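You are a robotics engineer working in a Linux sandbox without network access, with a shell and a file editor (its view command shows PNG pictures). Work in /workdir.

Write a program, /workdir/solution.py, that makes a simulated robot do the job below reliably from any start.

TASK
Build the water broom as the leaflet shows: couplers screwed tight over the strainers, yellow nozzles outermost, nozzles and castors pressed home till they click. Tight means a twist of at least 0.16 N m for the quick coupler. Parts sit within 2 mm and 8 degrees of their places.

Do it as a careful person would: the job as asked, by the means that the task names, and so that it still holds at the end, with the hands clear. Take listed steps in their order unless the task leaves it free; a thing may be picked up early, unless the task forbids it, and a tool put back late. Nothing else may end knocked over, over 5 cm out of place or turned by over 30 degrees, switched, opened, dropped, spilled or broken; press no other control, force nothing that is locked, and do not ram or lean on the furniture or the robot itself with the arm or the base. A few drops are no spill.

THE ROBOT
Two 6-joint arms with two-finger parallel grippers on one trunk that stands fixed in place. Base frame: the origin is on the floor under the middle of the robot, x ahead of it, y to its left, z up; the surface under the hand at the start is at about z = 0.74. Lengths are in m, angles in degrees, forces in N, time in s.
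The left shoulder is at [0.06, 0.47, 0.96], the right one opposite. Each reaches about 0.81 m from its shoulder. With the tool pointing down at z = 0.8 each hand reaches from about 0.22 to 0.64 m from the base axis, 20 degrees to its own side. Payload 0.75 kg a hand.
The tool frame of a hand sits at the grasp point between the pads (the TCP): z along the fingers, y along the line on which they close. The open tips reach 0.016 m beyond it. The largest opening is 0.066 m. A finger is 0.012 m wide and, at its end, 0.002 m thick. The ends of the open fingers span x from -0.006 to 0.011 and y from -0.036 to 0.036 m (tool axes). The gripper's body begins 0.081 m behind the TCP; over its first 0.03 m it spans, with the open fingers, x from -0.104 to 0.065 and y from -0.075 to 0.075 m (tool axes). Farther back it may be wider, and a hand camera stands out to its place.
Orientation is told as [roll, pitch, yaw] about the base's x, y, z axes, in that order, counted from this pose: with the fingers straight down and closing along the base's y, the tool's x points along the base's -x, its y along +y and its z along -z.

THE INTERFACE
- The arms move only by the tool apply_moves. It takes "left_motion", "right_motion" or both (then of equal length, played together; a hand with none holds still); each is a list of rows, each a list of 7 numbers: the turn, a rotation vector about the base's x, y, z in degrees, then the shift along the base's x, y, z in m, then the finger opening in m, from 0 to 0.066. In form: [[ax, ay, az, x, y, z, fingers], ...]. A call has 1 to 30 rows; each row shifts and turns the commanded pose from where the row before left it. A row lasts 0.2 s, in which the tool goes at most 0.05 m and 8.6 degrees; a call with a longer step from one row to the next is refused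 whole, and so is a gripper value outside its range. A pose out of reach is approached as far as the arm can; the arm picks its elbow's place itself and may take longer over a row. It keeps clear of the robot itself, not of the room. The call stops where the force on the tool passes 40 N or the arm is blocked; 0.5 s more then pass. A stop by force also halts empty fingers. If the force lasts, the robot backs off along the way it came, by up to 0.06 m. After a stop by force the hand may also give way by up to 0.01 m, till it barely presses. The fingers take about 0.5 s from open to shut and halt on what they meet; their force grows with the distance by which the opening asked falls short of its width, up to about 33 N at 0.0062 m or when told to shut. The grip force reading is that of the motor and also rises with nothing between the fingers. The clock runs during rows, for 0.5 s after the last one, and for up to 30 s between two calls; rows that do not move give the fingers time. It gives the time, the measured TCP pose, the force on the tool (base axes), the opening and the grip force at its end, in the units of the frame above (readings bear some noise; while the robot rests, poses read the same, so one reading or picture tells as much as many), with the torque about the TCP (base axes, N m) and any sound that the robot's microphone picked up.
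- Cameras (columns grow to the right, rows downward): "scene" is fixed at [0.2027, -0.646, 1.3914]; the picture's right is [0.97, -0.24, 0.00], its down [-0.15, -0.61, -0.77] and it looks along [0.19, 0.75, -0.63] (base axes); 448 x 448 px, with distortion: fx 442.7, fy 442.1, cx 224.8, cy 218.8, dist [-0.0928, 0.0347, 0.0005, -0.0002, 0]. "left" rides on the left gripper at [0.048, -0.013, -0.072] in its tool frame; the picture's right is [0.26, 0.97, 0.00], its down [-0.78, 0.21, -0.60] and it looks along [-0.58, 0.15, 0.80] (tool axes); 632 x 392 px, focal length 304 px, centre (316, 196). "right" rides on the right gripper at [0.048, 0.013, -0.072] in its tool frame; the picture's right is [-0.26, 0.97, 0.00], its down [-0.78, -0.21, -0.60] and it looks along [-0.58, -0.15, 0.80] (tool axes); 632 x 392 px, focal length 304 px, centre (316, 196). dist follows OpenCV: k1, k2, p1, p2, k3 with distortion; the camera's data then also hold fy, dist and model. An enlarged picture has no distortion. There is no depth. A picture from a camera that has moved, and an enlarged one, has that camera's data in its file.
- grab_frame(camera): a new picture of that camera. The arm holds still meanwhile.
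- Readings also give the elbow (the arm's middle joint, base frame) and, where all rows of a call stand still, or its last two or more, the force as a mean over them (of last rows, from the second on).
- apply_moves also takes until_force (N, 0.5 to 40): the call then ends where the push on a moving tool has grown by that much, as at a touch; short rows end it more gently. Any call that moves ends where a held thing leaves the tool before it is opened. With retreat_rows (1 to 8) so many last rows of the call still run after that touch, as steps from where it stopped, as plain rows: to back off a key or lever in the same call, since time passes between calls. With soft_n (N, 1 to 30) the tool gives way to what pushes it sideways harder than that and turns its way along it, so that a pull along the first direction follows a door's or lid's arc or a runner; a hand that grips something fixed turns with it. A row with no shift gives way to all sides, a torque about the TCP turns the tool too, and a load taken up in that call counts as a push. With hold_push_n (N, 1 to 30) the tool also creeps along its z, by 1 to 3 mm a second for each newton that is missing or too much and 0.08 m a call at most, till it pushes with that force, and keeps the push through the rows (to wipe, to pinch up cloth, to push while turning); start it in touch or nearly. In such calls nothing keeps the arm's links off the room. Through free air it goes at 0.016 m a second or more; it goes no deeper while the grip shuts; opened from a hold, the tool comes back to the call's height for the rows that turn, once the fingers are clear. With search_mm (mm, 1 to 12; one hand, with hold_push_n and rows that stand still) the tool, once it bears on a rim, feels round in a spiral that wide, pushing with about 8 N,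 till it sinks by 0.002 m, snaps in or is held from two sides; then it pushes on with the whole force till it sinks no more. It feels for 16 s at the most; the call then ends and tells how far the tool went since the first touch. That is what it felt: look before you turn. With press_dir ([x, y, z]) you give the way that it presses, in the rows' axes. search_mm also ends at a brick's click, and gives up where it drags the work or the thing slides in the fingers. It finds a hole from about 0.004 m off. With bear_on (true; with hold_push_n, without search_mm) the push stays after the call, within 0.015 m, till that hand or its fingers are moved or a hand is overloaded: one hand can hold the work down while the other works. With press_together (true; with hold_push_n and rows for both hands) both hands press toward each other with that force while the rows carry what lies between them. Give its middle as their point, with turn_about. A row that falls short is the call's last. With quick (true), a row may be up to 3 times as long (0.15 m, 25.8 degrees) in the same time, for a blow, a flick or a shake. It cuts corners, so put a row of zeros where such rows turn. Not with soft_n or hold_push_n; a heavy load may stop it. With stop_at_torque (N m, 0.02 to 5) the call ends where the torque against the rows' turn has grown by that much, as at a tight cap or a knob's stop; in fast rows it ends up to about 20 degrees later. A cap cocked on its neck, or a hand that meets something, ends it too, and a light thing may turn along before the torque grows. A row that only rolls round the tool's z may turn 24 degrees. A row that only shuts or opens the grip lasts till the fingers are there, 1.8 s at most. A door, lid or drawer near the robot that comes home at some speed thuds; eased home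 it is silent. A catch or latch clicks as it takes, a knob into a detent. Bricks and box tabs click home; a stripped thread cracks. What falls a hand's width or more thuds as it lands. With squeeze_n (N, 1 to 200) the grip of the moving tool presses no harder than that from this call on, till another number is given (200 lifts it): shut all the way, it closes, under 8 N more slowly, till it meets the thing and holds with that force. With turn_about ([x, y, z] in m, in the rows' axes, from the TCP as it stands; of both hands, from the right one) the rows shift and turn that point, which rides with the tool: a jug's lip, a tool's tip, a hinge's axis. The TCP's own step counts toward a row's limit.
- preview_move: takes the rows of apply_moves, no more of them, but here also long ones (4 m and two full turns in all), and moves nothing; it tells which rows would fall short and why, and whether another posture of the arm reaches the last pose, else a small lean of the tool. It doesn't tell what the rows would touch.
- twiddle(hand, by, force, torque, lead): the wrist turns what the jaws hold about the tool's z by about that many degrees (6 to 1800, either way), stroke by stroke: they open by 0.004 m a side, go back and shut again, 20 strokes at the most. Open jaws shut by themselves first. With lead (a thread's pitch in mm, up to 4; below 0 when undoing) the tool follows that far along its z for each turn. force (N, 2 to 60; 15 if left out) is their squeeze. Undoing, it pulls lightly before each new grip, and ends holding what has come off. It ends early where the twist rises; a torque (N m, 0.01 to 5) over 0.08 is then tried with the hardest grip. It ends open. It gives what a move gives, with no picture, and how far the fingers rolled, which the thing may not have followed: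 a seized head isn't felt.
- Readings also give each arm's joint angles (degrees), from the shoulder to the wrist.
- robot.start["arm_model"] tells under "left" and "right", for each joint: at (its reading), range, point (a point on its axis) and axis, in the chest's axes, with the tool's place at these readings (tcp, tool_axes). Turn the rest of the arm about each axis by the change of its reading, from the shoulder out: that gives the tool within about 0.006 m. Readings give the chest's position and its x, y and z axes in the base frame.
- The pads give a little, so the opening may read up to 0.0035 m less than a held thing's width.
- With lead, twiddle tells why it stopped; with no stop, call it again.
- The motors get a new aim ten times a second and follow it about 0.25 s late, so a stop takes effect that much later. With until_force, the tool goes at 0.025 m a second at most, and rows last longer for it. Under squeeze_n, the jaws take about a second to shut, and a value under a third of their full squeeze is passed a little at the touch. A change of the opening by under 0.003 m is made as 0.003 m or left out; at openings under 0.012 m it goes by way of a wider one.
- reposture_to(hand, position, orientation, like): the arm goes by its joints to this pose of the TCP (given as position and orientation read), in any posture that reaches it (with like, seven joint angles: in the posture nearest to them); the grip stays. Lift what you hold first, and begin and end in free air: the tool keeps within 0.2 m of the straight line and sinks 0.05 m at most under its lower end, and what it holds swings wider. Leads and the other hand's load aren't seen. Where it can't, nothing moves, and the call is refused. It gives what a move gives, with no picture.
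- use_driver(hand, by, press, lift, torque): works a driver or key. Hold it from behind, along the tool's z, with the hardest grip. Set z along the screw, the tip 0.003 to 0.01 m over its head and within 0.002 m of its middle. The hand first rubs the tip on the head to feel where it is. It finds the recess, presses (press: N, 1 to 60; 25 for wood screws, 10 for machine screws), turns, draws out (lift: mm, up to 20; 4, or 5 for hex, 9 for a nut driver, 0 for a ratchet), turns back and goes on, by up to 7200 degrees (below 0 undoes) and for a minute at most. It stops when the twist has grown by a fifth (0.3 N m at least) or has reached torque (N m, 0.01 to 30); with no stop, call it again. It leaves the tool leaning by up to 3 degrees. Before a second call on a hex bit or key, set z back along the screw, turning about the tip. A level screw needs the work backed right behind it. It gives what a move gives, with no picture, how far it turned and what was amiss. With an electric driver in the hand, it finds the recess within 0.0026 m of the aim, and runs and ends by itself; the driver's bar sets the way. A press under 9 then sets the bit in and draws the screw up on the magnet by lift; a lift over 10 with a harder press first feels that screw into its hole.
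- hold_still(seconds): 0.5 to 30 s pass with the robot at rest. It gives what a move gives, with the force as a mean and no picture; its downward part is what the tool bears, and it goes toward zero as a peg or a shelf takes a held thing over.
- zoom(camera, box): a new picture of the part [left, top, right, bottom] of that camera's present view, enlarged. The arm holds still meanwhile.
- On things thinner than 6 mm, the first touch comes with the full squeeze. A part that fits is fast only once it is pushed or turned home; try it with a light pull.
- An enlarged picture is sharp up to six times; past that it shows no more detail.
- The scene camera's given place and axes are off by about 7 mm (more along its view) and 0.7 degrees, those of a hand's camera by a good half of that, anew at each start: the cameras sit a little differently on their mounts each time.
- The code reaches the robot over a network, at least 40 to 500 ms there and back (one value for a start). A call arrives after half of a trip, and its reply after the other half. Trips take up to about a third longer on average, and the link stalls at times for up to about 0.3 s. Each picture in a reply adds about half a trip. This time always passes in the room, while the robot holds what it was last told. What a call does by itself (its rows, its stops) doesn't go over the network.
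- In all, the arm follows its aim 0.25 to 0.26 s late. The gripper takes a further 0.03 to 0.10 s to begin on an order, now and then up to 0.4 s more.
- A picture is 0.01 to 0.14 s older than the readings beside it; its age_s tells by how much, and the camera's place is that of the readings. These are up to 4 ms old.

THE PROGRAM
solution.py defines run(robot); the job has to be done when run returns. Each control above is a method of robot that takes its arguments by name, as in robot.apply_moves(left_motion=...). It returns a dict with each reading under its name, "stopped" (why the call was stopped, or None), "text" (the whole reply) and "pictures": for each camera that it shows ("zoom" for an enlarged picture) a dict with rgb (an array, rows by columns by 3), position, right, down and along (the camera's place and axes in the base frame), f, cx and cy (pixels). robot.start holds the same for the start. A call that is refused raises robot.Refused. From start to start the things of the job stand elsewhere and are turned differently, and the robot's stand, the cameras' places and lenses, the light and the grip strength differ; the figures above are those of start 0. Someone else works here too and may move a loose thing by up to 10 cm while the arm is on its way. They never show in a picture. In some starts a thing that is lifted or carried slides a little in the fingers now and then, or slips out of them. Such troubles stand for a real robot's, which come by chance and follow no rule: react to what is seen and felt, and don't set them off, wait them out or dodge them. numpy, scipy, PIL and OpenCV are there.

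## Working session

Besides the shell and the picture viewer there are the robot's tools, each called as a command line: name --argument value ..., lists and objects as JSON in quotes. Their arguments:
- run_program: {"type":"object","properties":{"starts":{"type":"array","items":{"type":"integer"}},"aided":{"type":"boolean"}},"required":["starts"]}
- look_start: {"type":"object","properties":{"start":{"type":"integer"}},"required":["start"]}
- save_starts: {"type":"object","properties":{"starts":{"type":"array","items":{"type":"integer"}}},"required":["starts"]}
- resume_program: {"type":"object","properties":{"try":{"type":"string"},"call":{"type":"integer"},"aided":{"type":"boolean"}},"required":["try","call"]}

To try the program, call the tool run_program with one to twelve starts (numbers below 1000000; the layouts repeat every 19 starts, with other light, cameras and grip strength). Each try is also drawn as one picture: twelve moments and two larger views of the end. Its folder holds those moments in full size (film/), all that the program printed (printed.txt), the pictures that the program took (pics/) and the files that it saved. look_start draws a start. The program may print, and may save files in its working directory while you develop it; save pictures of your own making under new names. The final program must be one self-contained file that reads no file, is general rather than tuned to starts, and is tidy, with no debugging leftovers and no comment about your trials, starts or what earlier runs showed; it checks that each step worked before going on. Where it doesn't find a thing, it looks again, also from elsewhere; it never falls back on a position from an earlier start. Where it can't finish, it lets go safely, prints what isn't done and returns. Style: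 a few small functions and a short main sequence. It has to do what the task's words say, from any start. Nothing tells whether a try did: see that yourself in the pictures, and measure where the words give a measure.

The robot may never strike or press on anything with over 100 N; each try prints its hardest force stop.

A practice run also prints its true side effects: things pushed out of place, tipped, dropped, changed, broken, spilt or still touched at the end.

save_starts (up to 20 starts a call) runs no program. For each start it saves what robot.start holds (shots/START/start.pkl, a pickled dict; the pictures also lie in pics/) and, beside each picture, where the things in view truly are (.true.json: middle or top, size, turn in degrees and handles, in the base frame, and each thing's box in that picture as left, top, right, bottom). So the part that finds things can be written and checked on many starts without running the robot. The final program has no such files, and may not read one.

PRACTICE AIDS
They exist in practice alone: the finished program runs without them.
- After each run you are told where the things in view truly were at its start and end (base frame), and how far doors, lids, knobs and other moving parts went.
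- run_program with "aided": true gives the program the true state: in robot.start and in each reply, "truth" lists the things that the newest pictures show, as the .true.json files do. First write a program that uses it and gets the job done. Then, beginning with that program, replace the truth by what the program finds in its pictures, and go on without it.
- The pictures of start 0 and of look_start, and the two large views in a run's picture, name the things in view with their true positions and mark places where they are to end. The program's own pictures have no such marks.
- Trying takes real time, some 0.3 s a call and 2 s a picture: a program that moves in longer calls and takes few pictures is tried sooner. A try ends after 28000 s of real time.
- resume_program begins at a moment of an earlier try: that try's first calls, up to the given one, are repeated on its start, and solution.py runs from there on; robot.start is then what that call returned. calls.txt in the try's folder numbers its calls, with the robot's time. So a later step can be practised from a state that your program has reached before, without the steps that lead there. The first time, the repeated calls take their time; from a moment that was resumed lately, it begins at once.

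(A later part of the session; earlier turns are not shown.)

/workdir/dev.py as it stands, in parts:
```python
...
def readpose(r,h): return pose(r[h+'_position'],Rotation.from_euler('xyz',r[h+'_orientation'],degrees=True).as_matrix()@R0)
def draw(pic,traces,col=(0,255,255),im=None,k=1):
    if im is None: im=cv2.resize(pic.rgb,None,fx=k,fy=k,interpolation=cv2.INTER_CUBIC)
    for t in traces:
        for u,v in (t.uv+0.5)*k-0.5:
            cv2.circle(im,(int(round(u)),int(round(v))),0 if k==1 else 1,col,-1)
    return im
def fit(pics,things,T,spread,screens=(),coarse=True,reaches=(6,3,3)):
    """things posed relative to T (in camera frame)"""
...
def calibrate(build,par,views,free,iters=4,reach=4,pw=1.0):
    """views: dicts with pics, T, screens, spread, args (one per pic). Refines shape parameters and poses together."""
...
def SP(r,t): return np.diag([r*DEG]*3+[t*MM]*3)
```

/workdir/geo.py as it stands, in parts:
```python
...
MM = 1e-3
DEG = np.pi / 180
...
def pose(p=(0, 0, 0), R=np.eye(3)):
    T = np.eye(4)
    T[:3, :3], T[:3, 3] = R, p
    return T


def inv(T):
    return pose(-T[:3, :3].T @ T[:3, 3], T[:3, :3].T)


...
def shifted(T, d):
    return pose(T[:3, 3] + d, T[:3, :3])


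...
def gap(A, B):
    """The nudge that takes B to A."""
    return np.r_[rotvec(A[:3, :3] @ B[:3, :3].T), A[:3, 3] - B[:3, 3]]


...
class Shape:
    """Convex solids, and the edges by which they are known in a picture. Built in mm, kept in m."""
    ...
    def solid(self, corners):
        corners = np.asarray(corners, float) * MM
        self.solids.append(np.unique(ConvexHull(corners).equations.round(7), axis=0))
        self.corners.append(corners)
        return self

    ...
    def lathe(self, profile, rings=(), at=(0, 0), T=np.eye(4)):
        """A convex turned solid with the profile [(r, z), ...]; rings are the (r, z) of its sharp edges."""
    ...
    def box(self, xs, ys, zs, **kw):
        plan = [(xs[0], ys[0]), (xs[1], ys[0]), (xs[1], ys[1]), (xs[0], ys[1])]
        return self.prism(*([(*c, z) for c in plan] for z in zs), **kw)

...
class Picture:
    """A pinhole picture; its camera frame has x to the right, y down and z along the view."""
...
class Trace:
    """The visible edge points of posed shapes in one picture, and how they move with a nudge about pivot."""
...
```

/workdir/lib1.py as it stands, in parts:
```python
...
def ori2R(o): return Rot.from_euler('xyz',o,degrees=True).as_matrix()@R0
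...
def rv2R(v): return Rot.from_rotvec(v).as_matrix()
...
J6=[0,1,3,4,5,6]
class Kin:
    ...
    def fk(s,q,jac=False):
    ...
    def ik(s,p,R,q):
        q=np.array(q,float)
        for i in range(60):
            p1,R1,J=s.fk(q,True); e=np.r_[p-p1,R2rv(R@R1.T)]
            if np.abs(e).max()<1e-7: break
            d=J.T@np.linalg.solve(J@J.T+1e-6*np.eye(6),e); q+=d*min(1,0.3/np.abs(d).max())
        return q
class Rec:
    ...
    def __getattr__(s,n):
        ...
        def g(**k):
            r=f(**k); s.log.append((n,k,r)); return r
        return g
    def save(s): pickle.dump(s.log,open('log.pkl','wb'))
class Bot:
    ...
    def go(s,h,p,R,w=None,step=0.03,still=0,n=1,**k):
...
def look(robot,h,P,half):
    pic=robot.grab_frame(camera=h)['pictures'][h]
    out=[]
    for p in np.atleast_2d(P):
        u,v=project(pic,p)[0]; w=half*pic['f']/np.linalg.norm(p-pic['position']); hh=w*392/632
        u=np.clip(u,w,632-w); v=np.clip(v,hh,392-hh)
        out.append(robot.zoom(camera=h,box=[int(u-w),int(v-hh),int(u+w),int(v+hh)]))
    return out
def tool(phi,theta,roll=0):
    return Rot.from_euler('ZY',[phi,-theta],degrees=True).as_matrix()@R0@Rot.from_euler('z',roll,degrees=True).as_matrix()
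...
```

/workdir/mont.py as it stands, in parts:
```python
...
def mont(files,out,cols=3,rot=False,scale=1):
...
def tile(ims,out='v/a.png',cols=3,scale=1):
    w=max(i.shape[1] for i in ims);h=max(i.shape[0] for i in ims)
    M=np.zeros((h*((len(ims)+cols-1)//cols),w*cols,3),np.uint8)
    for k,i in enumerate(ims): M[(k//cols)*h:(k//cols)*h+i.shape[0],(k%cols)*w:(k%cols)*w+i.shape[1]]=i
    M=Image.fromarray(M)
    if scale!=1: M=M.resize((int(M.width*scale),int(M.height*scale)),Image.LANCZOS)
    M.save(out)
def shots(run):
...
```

```bash
cd /workdir
cat > barcal.py <<'E'
from dev import *
def fingers(w):
    s=Shape(0.7); g=0.515*w-0.1
    for sg in (-1,1):
        sec=lambda k:[(x,sg*(g+y),16-16*k) for x,y in ((6+3.3*k,1.25*k),(-4.3-5*k,1.25*k),(-4.3-5*k,1.65+6.6*k),(6+3.3*k,1.65+6.6*k))]
        tip,back=sec(0),sec(1)
        s.solid(tip+sec(4.5)); s.line(tip[0],tip[3],4); s.line(tip[0],tip[1],12); s.line(tip[1],back[1],20); s.line(tip[3],back[3],20)
    return s
def mount(st,h,pic=None,w=66):
    M=inv(readpose(st,h))@Picture(st['pictures'][h]).read
    pic=pic or Picture(st['pictures'][h]); best=None
    for dx in (-4,0,4):
        for dy in (-4,0,4):
            r=fit([pic],[(fingers(w),np.eye(4))],shifted(inv(M),np.array([dx,dy,0])*MM),SP(0.1,3))
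            if best is None or r[1]>best[1]: best=r
    return M,inv(best[0]),best[1]
class S2(Shape):
    def line(self,a,b,n=None):
        return Shape.line(self,a,b,n or max(2,round(np.linalg.norm(np.round(np.array(b,float))-np.round(np.array(a,float)))/self.step)))
def build(p):
    s=S2(1.5)
    s.box((-p['fx'],p['fx2']),(-p['fy'],p['fy']),(0,p['fz']))
    s.box((-p['bx'],p['bx']),(-p['by'],p['by']),(p['fz'],p['bz']),rims=(1,))
    for sg in (-1,1):
        s.box((-p['ex'],p['ex']),sorted((sg*p['ey0'],sg*p['ey1'])),(p['fz'],p['kz']))
        for sx in (-1,1): s.box(sorted((sx*p['kx0'],sx*p['kx1'])),sorted((sg*p['ky0'],sg*p['ky1'])),(p['fz'],p['kz']))
        for y in (p['p1'],p['p2']):
            r=p['pr'];z=p['pz']
            s.lathe([(r,p['bz']),(r,z-p['pc']),(p['pr2'],z)],[(r,p['bz']),(p['pr2'],z),(p['pi'],z)],(0,sg*y))
        r=p['nr'];z=p['nz']
        s.lathe([(r,p['bz']),(r,z-p['nc']),(p['nr2'],z)],[(r,p['bz']),(r,z-p['nc']),(p['nr2'],z)],(0,sg*p['ny']))
    return s
par=dict(fx=35,fx2=35,fy=186,fz=6,bx=15,by=168,bz=34,ex=15,ey0=169,ey1=179,kz=20,kx0=15.5,kx1=25,ky0=115,ky1=140,p1=28,p2=84,pr=8.3,pz=46,pc=1.4,pr2=7,pi=5.3,nr=5.5,nz=66,nc=1.5,nr2=4,ny=148)
if __name__=='__main__':
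    st,S=shots('007_start14'); M,Mc,sc=mount(st,'right'); print(sc,gap(Mc,M))
    B=pose((0.5515,-0.005,0.74)); views=[]; ims=[]
    for z in S[8:16]:
        pic=Picture(z); C=pic.read@inv(M)@Mc; scr=[(fingers(66),inv(Mc),1.0*MM)]
        T0=inv(C)@B; sp=np.zeros((6,6))
        piv=inv(Mc)[:3,3]; d=T0[:3,3]-piv
        sp=SP(2,5); sp[3:,:3]=np.cross(np.eye(3),d).T*2*DEG
        T,sc,ts=fit([pic],[(build(par),np.eye(4))],T0,sp,scr); print(sc,gap(B@inv(T)@inv(Mc),pic.read@inv(M))*([1/DEG]*3+[1e3]*3))
        ims.append(draw(pic,ts)); views.append(dict(pics=[pic],T=T,screens=scr,spread=sp))
    tile(ims[:6],cols=3)
E
time python3 barcal.py
```

```text
0.9532587 [-0.    0.    0.    0.   -0.01 -0.01]
0.80699885 [ 0.9  -2.22 -1.67 -0.9  -2.06 -7.17]
0.8045322 [ 0.2  -0.83 -2.07  0.93  0.36 -5.57]
0.72334105 [ 0.63 -0.51 -1.63  1.57 -1.27 -4.98]
0.62161386 [ 0.81 -0.98 -2.05  1.37  0.66 -2.83]
0.770687 [ 0.05 -1.45 -1.75 -1.88  1.   -5.05]
0.72156876 [ 0.9   0.85 -1.47  3.02 -3.22 -3.05]
0.7715636 [ 0.09 -0.91 -1.99  2.11  0.05 -8.43]
0.8262029 [ 1.8  -0.08 -1.38  5.9  -6.44 -3.53]
real	0m2.940s
user	0m3.700s
sys	0m0.171s
```

View /workdir/v/a.png

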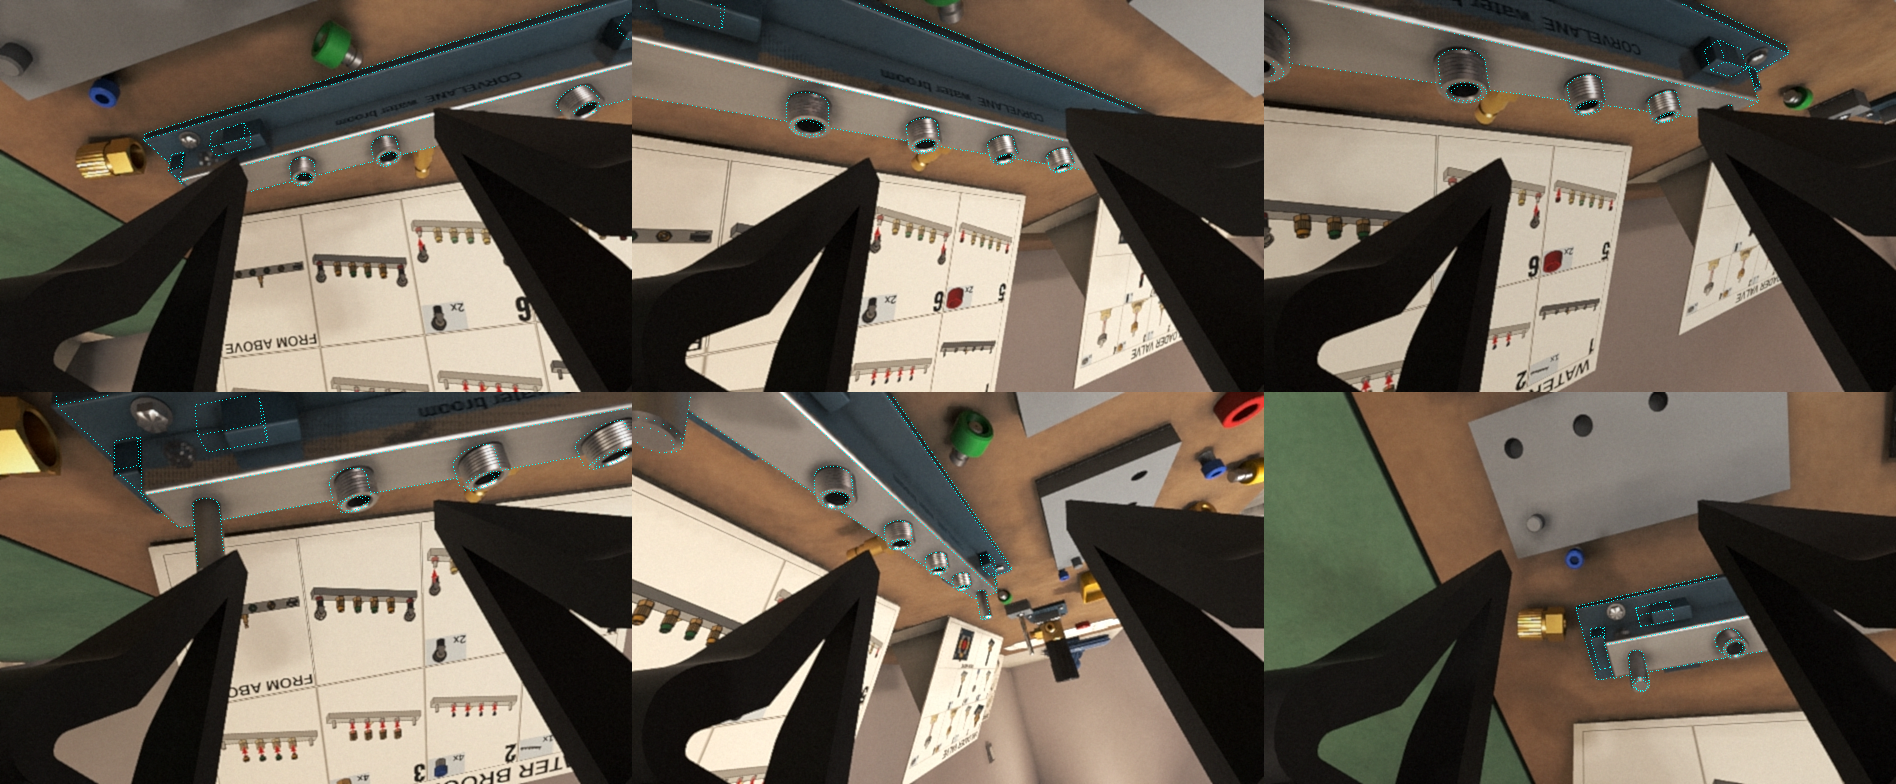

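```bash
cd /workdir; cat > barcal2.py <<'E'
from barcal import *
par.update(ky0=106,ky1=132)
views=[]
for run,b in [('007_start14',(0.5515,-0.005)),('007_start3',(0.543,-0.008)),('007_start7',(0.527,0.0)),('006_start4',(0.548,-0.003))]:
    st,S=shots(run); B=pose((*b,0.74))
    for h in ['right','left']:
        Z=[z for z in S if z['cam']==h]
        if not Z: continue
        M,Mc,sc=mount(st,h)
        for i,z in enumerate(Z):
            if z['zoom']: continue
            pics=[Picture(z)]
            for z2 in Z[i+1:]:
                if not z2['zoom']: break
                pics.append(Picture(z2))
            if z['read'][h+'_width']<0.06: continue
            pic=pics[0]; C=pic.read@inv(M)@Mc; scr=[(fingers(66),inv(Mc),1.0*MM)]
            T0=inv(C)@B; d=T0[:3,3]-inv(Mc)[:3,3]; sp=SP(2.5,6); sp[3:,:3]=np.cross(np.eye(3),d).T*2.5*DEG
            T,sc,ts=fit(pics[:1],[(build(par),np.eye(4))],T0,sp,scr)
            if sc>0.6 and len(ts[0].uv)>200: views.append(dict(pics=pics,T=T,screens=scr,spread=sp,run=run,h=h,M=M,Mc=Mc,B=B,read=z['read']))
            else: print('bad',run,h,i,sc,len(ts[0].uv))
free=[k for k in par if k not in('p2',)]
for reach in (8,5,3): calibrate(build,par,views,free,reach=reach,iters=3)
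for v in views: print(v['run'],v['h'][0],gap(v['B']@inv(v['T'])@inv(v['Mc']),v['pics'][0].read@inv(v['M']))*([1/DEG]*3+[1e3]*3),np.array(v['read'][v['h']+'_joint angles'])[[0,1,3,4,5,6]],'%.2f'%v['score'])
pickle.dump([{k:v[k] for k in ('T','run','h','M','Mc','B','read','score')}|dict(C=v['pics'][0].read) for v in views],open('barviews.pkl','wb'))
ims=[]
for v in views[-4:]:
    for p in v['pics'][1:2]: ims.append(draw(p,[Trace(p,[(build(par),v['T'])],np.zeros(3),v['screens'])]))
tile(ims,cols=2,scale=1.3)
E
time python3 barcal2.py | cut -c1-700
```

```text
bad 007_start14 left 10 0.4601444 591
bad 007_start14 left 11 0.3876705 634
bad 007_start14 left 15 0.7908798 132
bad 007_start3 left 10 0.47319576 502
bad 007_start3 left 11 0.4734244 542
bad 007_start3 left 15 0.93210554 197
bad 007_start7 right 8 0.50572926 847
bad 007_start7 right 9 0.26682442 555
bad 007_start7 right 10 0.27902842 506
bad 007_start7 right 11 0.38235855 633
bad 007_start7 right 12 0.34467384 706
bad 007_start7 right 14 0.5761137 808
bad 007_start7 right 15 0.41545257 235
bad 007_start7 left 8 0.5142842 766
bad 007_start7 left 9 0.59893423 572
bad 007_start7 left 10 0.45028725 546
bad 007_start7 left 11 0.42531958 431
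fx=35.37(0.03) fx2=35.85(0.05) fy=188.64(0.06) fz=4.42(0.03) bx=15.03(0.01) by=168.78(0.05) bz=31.68(0.05) ex=14.89(0.03) ey0=169.60(0.05) ey1=180.47(0.06) kz=19.76(0.05) kx0=15.25(0.03) kx1=25.61(0.02) ky0=105.32(0.04) ky1=132.00(0.04) p1=28.01(0.02) pr=8.08(0.01) pz=43.54(0.05) pc=1.40(1.00) pr2=6.57(0.01) pi=5.64(0.01) nr=5.72(0.01) nz=64.39(0.06) nc=1.25(0.04) nr2=4.75(0.02) ny=148.97(0.03) | scores [0.78 0.86 0.73 0.71 0.63 0.74 0.72 0.83 0.86 0.74 0.63 0.75 0.77 0.79 0.85 0.76 0.89 0.78 0.8  0.67 0.86 0.86 0.87 0.9  0.77 0.83 0.79 0.71 0.81 0.83 0.71 0.8  0.77 0.71 0.78 0.85 0.87 0.66 0.69
 0.62 0.72 0.61]
fx=35.19(0.03) fx2=36.07(0.05) fy=189.23(0.07) fz=5.57(0.04) bx=15.06(0.01) by=169.04(0.05) bz=32.34(0.05) ex=14.88(0.03) ey0=169.88(0.05) ey1=180.70(0.06) kz=20.84(0.05) kx0=15.44(0.03) kx1=25.87(0.02) ky0=104.60(0.04) ky1=131.85(0.04) p1=28.06(0.02) pr=8.17(0.01) pz=44.08(0.05) pc=1.40(1.00) pr2=6.27(0.01) pi=5.63(0.02) nr=5.86(0.01) nz=65.15(0.06) nc=1.52(0.04) nr2=4.74(0.02) ny=149.30(0.03) | scores [0.68 0.82 0.61 0.61 0.69 0.71 0.77 0.8  0.86 0.75 0.61 0.69 0.76 0.8  0.85 0.79 0.87 0.77 0.71 0.71 0.81 0.88 0.91 0.9  0.84 0.85 0.77 0.72 0.85 0.89 0.67 0.73 0.78 0.71 0.77 0.86 0.9  0.71 0.74
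 0.68 0.75 0.67]
fx=35.16(0.03) fx2=36.23(0.05) fy=189.09(0.07) fz=6.20(0.03) bx=15.13(0.01) by=168.93(0.05) bz=32.91(0.05) ex=14.79(0.03) ey0=169.76(0.06) ey1=180.63(0.06) kz=21.21(0.05) kx0=15.56(0.03) kx1=25.97(0.02) ky0=104.13(0.04) ky1=131.53(0.05) p1=28.09(0.02) pr=8.38(0.01) pz=44.57(0.05) pc=1.40(1.00) pr2=5.89(0.02) pi=5.37(0.02) nr=5.91(0.01) nz=65.78(0.07) nc=1.65(0.04) nr2=4.57(0.02) ny=149.44(0.04) | scores [0.71 0.86 0.81 0.76 0.74 0.72 0.86 0.84 0.86 0.82 0.85 0.8  0.78 0.83 0.88 0.82 0.92 0.88 0.83 0.81 0.83 0.92 0.92 0.9  0.87 0.92 0.85 0.75 0.88 0.9  0.7  0.79 0.81 0.73 0.85 0.88 0.91 0.72 0.77
 0.7  0.75 0.72]
007_start14 r [ 0.5  -0.65 -2.   -0.36 -1.49 -5.33] [ 45.4  20.4  85.5 -16.   60.9  51. ] 0.71
007_start14 r [ 0.16 -1.19 -2.22  0.64 -0.99 -6.06] [ 50.7  43.8  63.7 -17.6  61.1  57.2] 0.86
007_start14 r [ 0.59 -0.5  -1.79  2.03 -1.34 -6.55] [43.1 39.3 81.2  4.5 26.2 -5.7] 0.81
007_start14 r [ 1.02 -0.34 -1.47  2.22 -1.32 -6.14] [45.4 44.9 75.8  1.6 15.4 -1.5] 0.76
007_start14 r [ 1.12 -0.85 -1.54  1.76 -1.69 -3.97] [ 45.9  39.2  86.4 -48.   30.   72.3] 0.74
007_start14 r [ 0.15  0.46 -1.73  1.27  0.57 -4.32] [ 31.3  37.9  82.1  40.2  43.9 -74.3] 0.72
007_start14 r [-0.69 -0.29 -1.81 -0.23 -1.1  -3.48] [36.3 43.3 59.3  8.4 89.8 34.7] 0.86
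007_start14 r [-0.2  -0.2  -2.05  1.99 -1.68 -4.37] [ 43.6  34.   72.5   1.   74.9 -16.1] 0.84
007_start14 r [ 0.55 -0.3  -1.84  3.8  -4.08 -0.39] [ 44.9  27.7  80.9 -14.8  85.  -51.4] 0.86
007_start14 l [ 0.74  4.16 -0.2   2.5  11.77 -9.  ] [ 45.2  20.6  85.2 -15.7  61.1  50.6] 0.82
007_start14 l [ 1.02  3.35 -0.06  3.42 14.02 -8.24] [ 50.8  44.2  63.1 -17.4  61.5  57.1] 0.85
007_start14 l [  0.99   2.3   -0.33   8.19  12.45 -10.17] [43.1 39.2 81.4  4.9 26.1 -6.2] 0.80
007_start14 l [-1.26  1.76 -1.31  6.01  4.24  0.01] [ 31.4  37.7  81.9  39.7  44.4 -73.7] 0.78
007_start14 l [-1.9   3.87 -1.48  0.53  6.97  0.24] [36.2 43.7 58.6  8.8 90.4 34.7] 0.83
007_start14 l [-0.09  4.61 -1.11  3.11  9.42 -3.11] [ 43.4  34.1  72.2   1.3  75.3 -16.3] 0.88
007_start3 r [ 1.47  1.26 -1.02 -9.94 -4.72 -5.09] [ 45.1  20.7  85.4 -15.8  60.6  50.5] 0.82
007_start3 r [ 1.14  0.76 -1.21 -9.19 -4.35 -5.57] [ 50.7  43.9  63.8 -17.4  60.9  57.1] 0.92
007_start3 r [ 1.2   0.03 -1.57 -6.01 -4.93 -3.18] [43.2 39.3 81.7  4.2 26.  -5.2] 0.88
007_start3 r [ 1.18  0.04 -1.71 -4.92 -6.7  -2.34] [45.3 45.1 75.6  2.8 15.8 -2.9] 0.83
007_start3 r [ 1.05  0.46 -2.   -5.36 -7.77 -4.51] [ 45.9  39.1  86.5 -47.8  30.   72.3] 0.81
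007_start3 r [ 1.56 -0.25 -1.43 -6.15 -2.61  0.94] [ 31.4  37.9  82.2  39.9  44.1 -73.8] 0.83
007_start3 r [  2.1    0.91  -0.44 -10.76  -3.17  -2.16] [36.  43.  60.   8.8 89.3 34.5] 0.92
007_start3 r [ 1.51  1.08 -0.8  -9.39 -3.33 -3.32] [ 43.7  34.1  72.7   1.   75.1 -15.9] 0.92
007_start3 r [  1.95   1.48  -0.79 -10.23  -5.86  -2.03] [ 44.9  28.1  80.8 -14.7  85.3 -51.3] 0.90
007_start3 l [ 2.63 -3.14 -2.62 -8.25 -7.68 -3.87] [ 45.   20.8  85.1 -15.7  60.7  50.5] 0.87
007_start3 l [ 2.48 -4.09 -2.53 -9.5  -8.44 -4.96] [ 50.6  44.1  63.1 -17.3  61.6  56.9] 0.92
007_start3 l [  2.59  -4.13  -2.65 -12.02  -9.24  -6.51] [43.2 39.4 81.1  4.4 26.4 -5.6] 0.85
007_start3 l [  2.62  -3.06  -2.47 -11.81  -2.76  -9.44] [ 31.3  38.   81.7  39.6  44.5 -73.5] 0.75
007_start3 l [ 2.64 -2.35 -2.44 -7.94 -3.75 -7.12] [36.1 43.4 59.2  8.6 89.7 34.7] 0.88
007_start3 l [ 2.32 -3.15 -2.64 -5.47 -3.55 -6.55] [ 43.4  34.3  71.9   1.3  75.5 -16.3] 0.90
007_start7 r [ -2.47  -2.27   4.51 -21.97   7.1   -5.03] [ 44.8  20.4  85.8 -15.3  60.6  50.3] 0.70
007_start7 r [ -0.97  -1.65   4.48 -23.83   4.72  -8.11] [36.1 43.  60.1  9.  89.5 34.6] 0.79
007_start7 l [ -0.35  -2.04   0.05 -25.16   0.4   -3.83] [ 44.7  20.6  84.9 -15.   61.2  49.7] 0.81
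007_start7 l [  0.66  -1.4    0.83 -24.63   5.19  -4.6 ] [ 31.2  37.9  81.4  39.4  45.  -73.2] 0.73
007_start7 l [  0.66  -1.9    0.52 -24.23   2.43  -6.68] [35.9 43.  59.6  9.1 89.6 34.5] 0.85
007_start7 l [  0.01  -2.13   0.36 -23.2    2.52  -6.22] [ 43.6  34.3  71.7   1.3  76.2 -16.3] 0.88
007_start7 l [ -0.02  -1.72  -0.21 -19.56   1.08  -3.91] [ 45.   27.9  80.4 -14.7  85.9 -51.5] 0.91
006_start4 r [-0.84 -1.99  0.74 -3.28  4.23 -6.73] [ 37.6  59.5  16.6   8.3 113.6  34.1] 0.72
006_start4 r [-0.77 -3.51  2.82 -6.17  3.4  -6.59] [ 47.   30.3  82.  -10.3  60.4  45.3] 0.77
006_start4 r [-0.88 -2.05  1.46 -3.33  2.97 -5.73] [29.7 45.1 63.5  6.3 82.1 23.1] 0.70
006_start4 r [-0.59 -1.76  3.68 -2.93  5.48 -4.68] [ 50.2  23.6 114.  -33.5  32.4  71.2] 0.75
006_start4 r [-1.66 -1.07  2.55 -2.74  3.86 -5.86] [ 17.7  23.8 100.1  14.5  50.8 -66.7] 0.72
real	0m25.802s
user	0m40.989s
sys	0m0.557s
```

View /workdir/v/a.png

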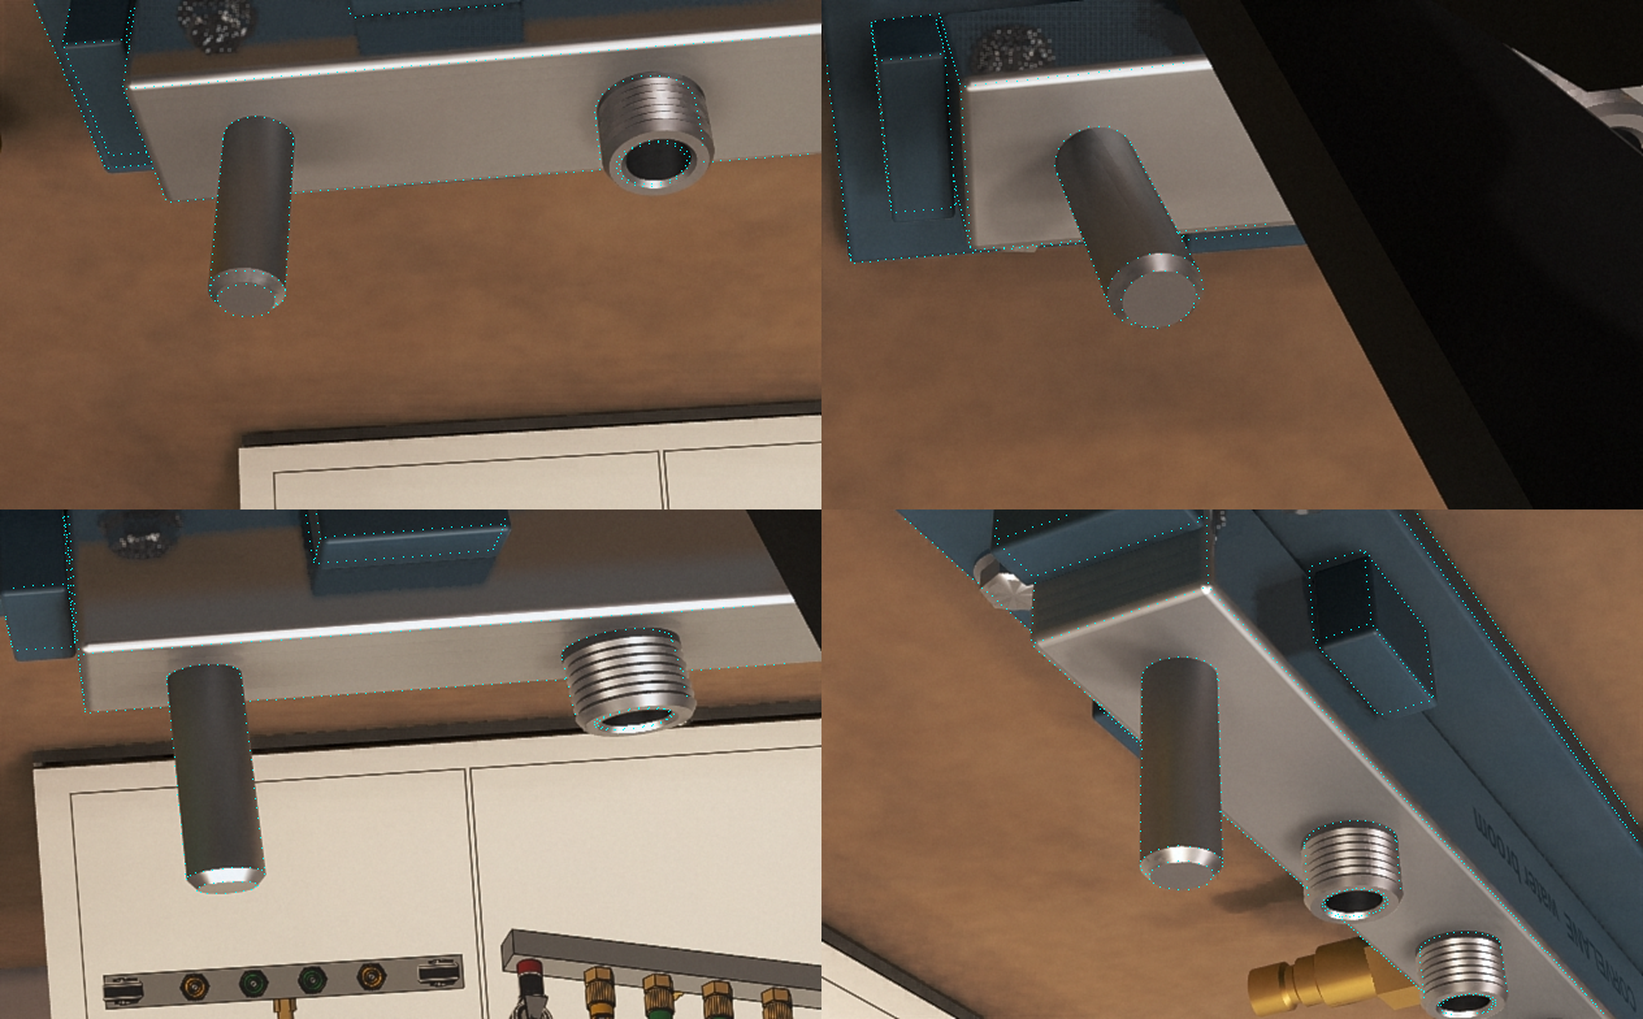

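```bash
cd /workdir
sed -i 's/r=f(\*\*k); s.log.append((n,k,r)); return r/import time; t=time.time(); r=f(**k); s.log.append((n,k,r,time.time()-t)); return r/' lib1.py
cat lib1.py > solution.py; cat >> solution.py <<'E'
def run(robot):
    robot=Rec(robot); b=Bot(robot)
    try:
        T=robot.start['truth']
        b.go('left',[0.28,0.42,1.0],tool(0,0))
        h='right'; K=b.kin[h]
        b.go(h,[0.50,-0.03,0.88],tool(45,40))
        qc=K.ik(*b.cmd[h],b.q(h))
        sg=np.array([1,1,-1,1,1,1])
        for dq in list(np.arange(0,2.5,0.1))+list(np.arange(2.5,0,-0.1)):
            b.go(h,*K.fk(qc+np.radians(dq)*sg))
        for i in range(4): b.go(h,*b.cmd[h],still=10)
        done=set()
        for t in T:
            c=np.array(t['centre']); key=(t['name'].split()[-1],t['tilt']>45)
            if c[1]>0.02 or key in done: continue
            done.add(key)
            az=np.degrees(np.arctan2(c[1]+0.47,c[0]-0.06))
            for dphi,th,d in [(0,-25,0.075),(70,5,0.065),(-70,5,0.065),(0,30,0.07)]:
                R=tool(az+dphi,th); p=c-R[:,2]*d+R[:,0]*0.02
                if reach(h,p,R)>0.585: continue
                b.go(h,b.cmd[h][0]*[1,1,0]+[0,0,0.87],b.cmd[h][1])
                b.go(h,p*[1,1,0]+[0,0,0.87],R); b.go(h,p,R); 
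                q=b.q(h); qc=K.ik(*b.cmd[h],q); b.go(h,*K.fk(2*qc-q))
                look(robot,h,[c],0.07 if 'castor' in key else 0.05)
        b.go(h,b.cmd[h][0]*[1,1,0]+[0,0,0.9],b.cmd[h][1])
    finally: robot.save()
E
```

```text
(no output)
```

run_program --starts '[14]' --aided true

```text
start 14: the program ran to its end; ended at 183 s after 165 calls; force stops 0; side effects: none; picture: runs/008_start14/film.png
truly, at the start (base frame, m): jet strainer middle [0.455, 0.251, 0.75], turned 132.0 degrees; jet strainer middle [0.331, 0.089, 0.75], turned 81.0 degrees; jet strainer middle [0.471, -0.181, 0.75], turned 155.0 degrees; jet strainer middle [0.358, 0.216, 0.75], turned -162.0 degrees; height spacer middle [0.333, 0.03, 0.747], turned -117.0 degrees; height spacer middle [0.403, 0.15, 0.764], turned 35.0 degrees; quick coupler middle [0.322, -0.224, 0.753], turned 73.0 degrees; quick coupler middle [0.313, 0.202, 0.753], turned 59.0 degrees; quick coupler middle [0.344, -0.165, 0.758], turned -175.0 degrees; quick coupler middle [0.519, -0.223, 0.753], turned 78.0 degrees; yellow nozzle middle [0.303, -0.138, 0.75], turned -173.0 degrees; green nozzle middle [0.546, 0.276, 0.75], turned -89.0 degrees; green nozzle middle [0.492, -0.048, 0.75], turned 43.0 degrees; yellow nozzle middle [0.291, 0.131, 0.75], turned -17.0 degrees; swivel castor middle [0.359, 0.267, 0.752], turned 67.0 degrees; swivel castor middle [0.322, -0.042, 0.752], turned 145.0 degrees
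truly, at the end (base frame, m): jet strainer middle [0.455, 0.251, 0.75], turned 132.0 degrees; jet strainer middle [0.331, 0.089, 0.75], turned 81.0 degrees; jet strainer middle [0.471, -0.181, 0.75], turned 155.0 degrees; jet strainer middle [0.358, 0.216, 0.75], turned -162.0 degrees; height spacer middle [0.333, 0.03, 0.747], turned -117.0 degrees; height spacer middle [0.403, 0.15, 0.764], turned 35.0 degrees; quick coupler middle [0.322, -0.224, 0.753], turned 73.0 degrees; quick coupler middle [0.313, 0.202, 0.753], turned 59.0 degrees; quick coupler middle [0.344, -0.165, 0.758], turned -175.0 degrees; yellow nozzle middle [0.303, -0.138, 0.75], turned -173.0 degrees; green nozzle middle [0.546, 0.276, 0.75], turned -89.0 degrees; green nozzle middle [0.492, -0.048, 0.75], turned 43.0 degrees; yellow nozzle middle [0.291, 0.131, 0.75], turned -17.0 degrees; swivel castor middle [0.359, 0.267, 0.752], turned 67.0 degrees; swivel castor middle [0.322, -0.042, 0.752], turned 145.0 degrees; scrap dish middle [0.385, 0.38, 0.752], turned -90.0 degrees
```

```bash
cd /workdir; cat > an1.py <<'E'
from lib1 import *
from mont import *
np.set_printoptions(linewidth=220,suppress=True,precision=2)
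L=pickle.load(open('runs/008_start14/log.pkl','rb'))
for n in ['apply_moves','grab_frame','zoom']: print(n,np.mean([e[3] for e in L[1:] if e[0]==n]),sum(e[0]==n for e in L))
st=L[0][2]; h='right'; K=Kin(st,h)
p,R=np.array(st[h+'_position']),ori2R(st[h+'_orientation'])
D=[]
for n,k,r,t in L[1:57]:
    if h+'_motion' not in k: continue
    for row in k[h+'_motion']:
        p=p+row[3:6]; R=rv2R(np.radians(row[:3]))@R
    qr=np.radians(r[h+'_joint angles'])[J6]
    pm,Rm=np.array(r[h+'_position']),ori2R(r[h+'_orientation'])
    q=K.ik(pm,Rm,qr); qc=K.ik(p,R,qr); J=K.fk(q,True)[2]
    tau=J.T@np.r_[r[h+'_force'],r[h+'_torque']]
    D.append((np.degrees(qc),np.degrees(q),tau,np.degrees(qr)))
D=np.array(D); print(D[0,1])
for j in range(6): print(j,' '.join('%d'%round(x*100) for x in D[:,0,j]-D[:,1,j]))
print(' '.join('%d'%round(x*100) for x in D[:,1,1]-D[0,1,1]))
for j in range(6): print(np.polyfit(np.radians(D[:,0,j]-D[:,1,j]),D[:,2,j],1))
st,S=shots('008_start14'); Z=[p['rgb'][:,116:516] for p in S if p['zoom']]; print(len(Z)); tile(Z,cols=5)
E
python3 an1.py
```

```text
apply_moves 1.4587018157160558 129
grab_frame 1.0378957854376898 18
zoom 0.7127069102393256 18
[44.34 35.83 81.42  1.98 23.9  -1.99]
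0 66 71 79 72 73 77 86 72 77 72 75 71 66 67 60 66 60 58 64 76 69 61 57 62 60 68 76 66 53 42 32 26 17 7 -4 5 8 0 -1 -7 12 7 1 4 3 10 6 5 -1 9 -5 -1 4 8 10
1 40 18 17 18 31 41 30 28 28 36 40 42 41 27 35 20 22 33 40 38 32 36 39 41 46 34 34 20 10 0 -13 -19 -32 -42 -49 -61 -71 -78 -89 -98 -103 -110 -123 -128 -126 -140 -133 -127 -135 -129 -117 -113 -104 -103 -95
2 -118 -81 -80 -83 -105 -112 -121 -116 -114 -137 -136 -142 -152 -135 -142 -99 -98 -119 -124 -118 -122 -132 -141 -144 -157 -118 -112 -97 -81 -77 -57 -61 -51 -43 -36 -34 -39 -33 -32 -47 -64 -65 -50 -45 -46 -35 -51 -62 -51 -47 -86 -82 -87 -78 -88
3 -198 -255 -241 -202 -204 -283 -297 -246 -271 -249 -244 -232 -209 -231 -195 -206 -167 -150 -247 -253 -225 -208 -203 -190 -183 -268 -254 -263 -250 -232 -242 -288 -235 -235 -212 -246 -234 -228 -243 -215 -302 -321 -214 -264 -234 -293 -280 -261 -276 -341 -222 -277 -284 -289 -294
4 -33 -29 -29 -17 52 19 29 37 35 60 56 71 82 81 91 4 13 34 22 28 40 49 75 80 89 14 17 7 30 23 -4 45 23 15 14 5 -3 -12 -3 41 61 67 5 32 14 4 42 47 34 13 62 33 38 28 41
5 193 249 254 248 224 287 318 295 317 297 290 271 250 243 216 230 184 172 258 292 249 221 226 204 192 271 275 265 251 239 227 274 263 251 219 230 226 219 230 190 290 293 217 279 224 271 278 266 263 319 213 265 275 282 290
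0 22 34 42 39 39 60 73 83 84 90 98 109 133 135 160 168 167 170 182 198 204 211 219 224 246 256 260 260 260 263 259 262 262 259 262 261 259 259 259 253 250 253 248 237 240 223 207 205 189 167 164 154 153 146
[-30.43   0.2 ]
[-21.32  -0.03]
[-94.82  -1.27]
[-5.   -0.22]
[5.2  0.08]
[ 0.4  -0.02]
18
```

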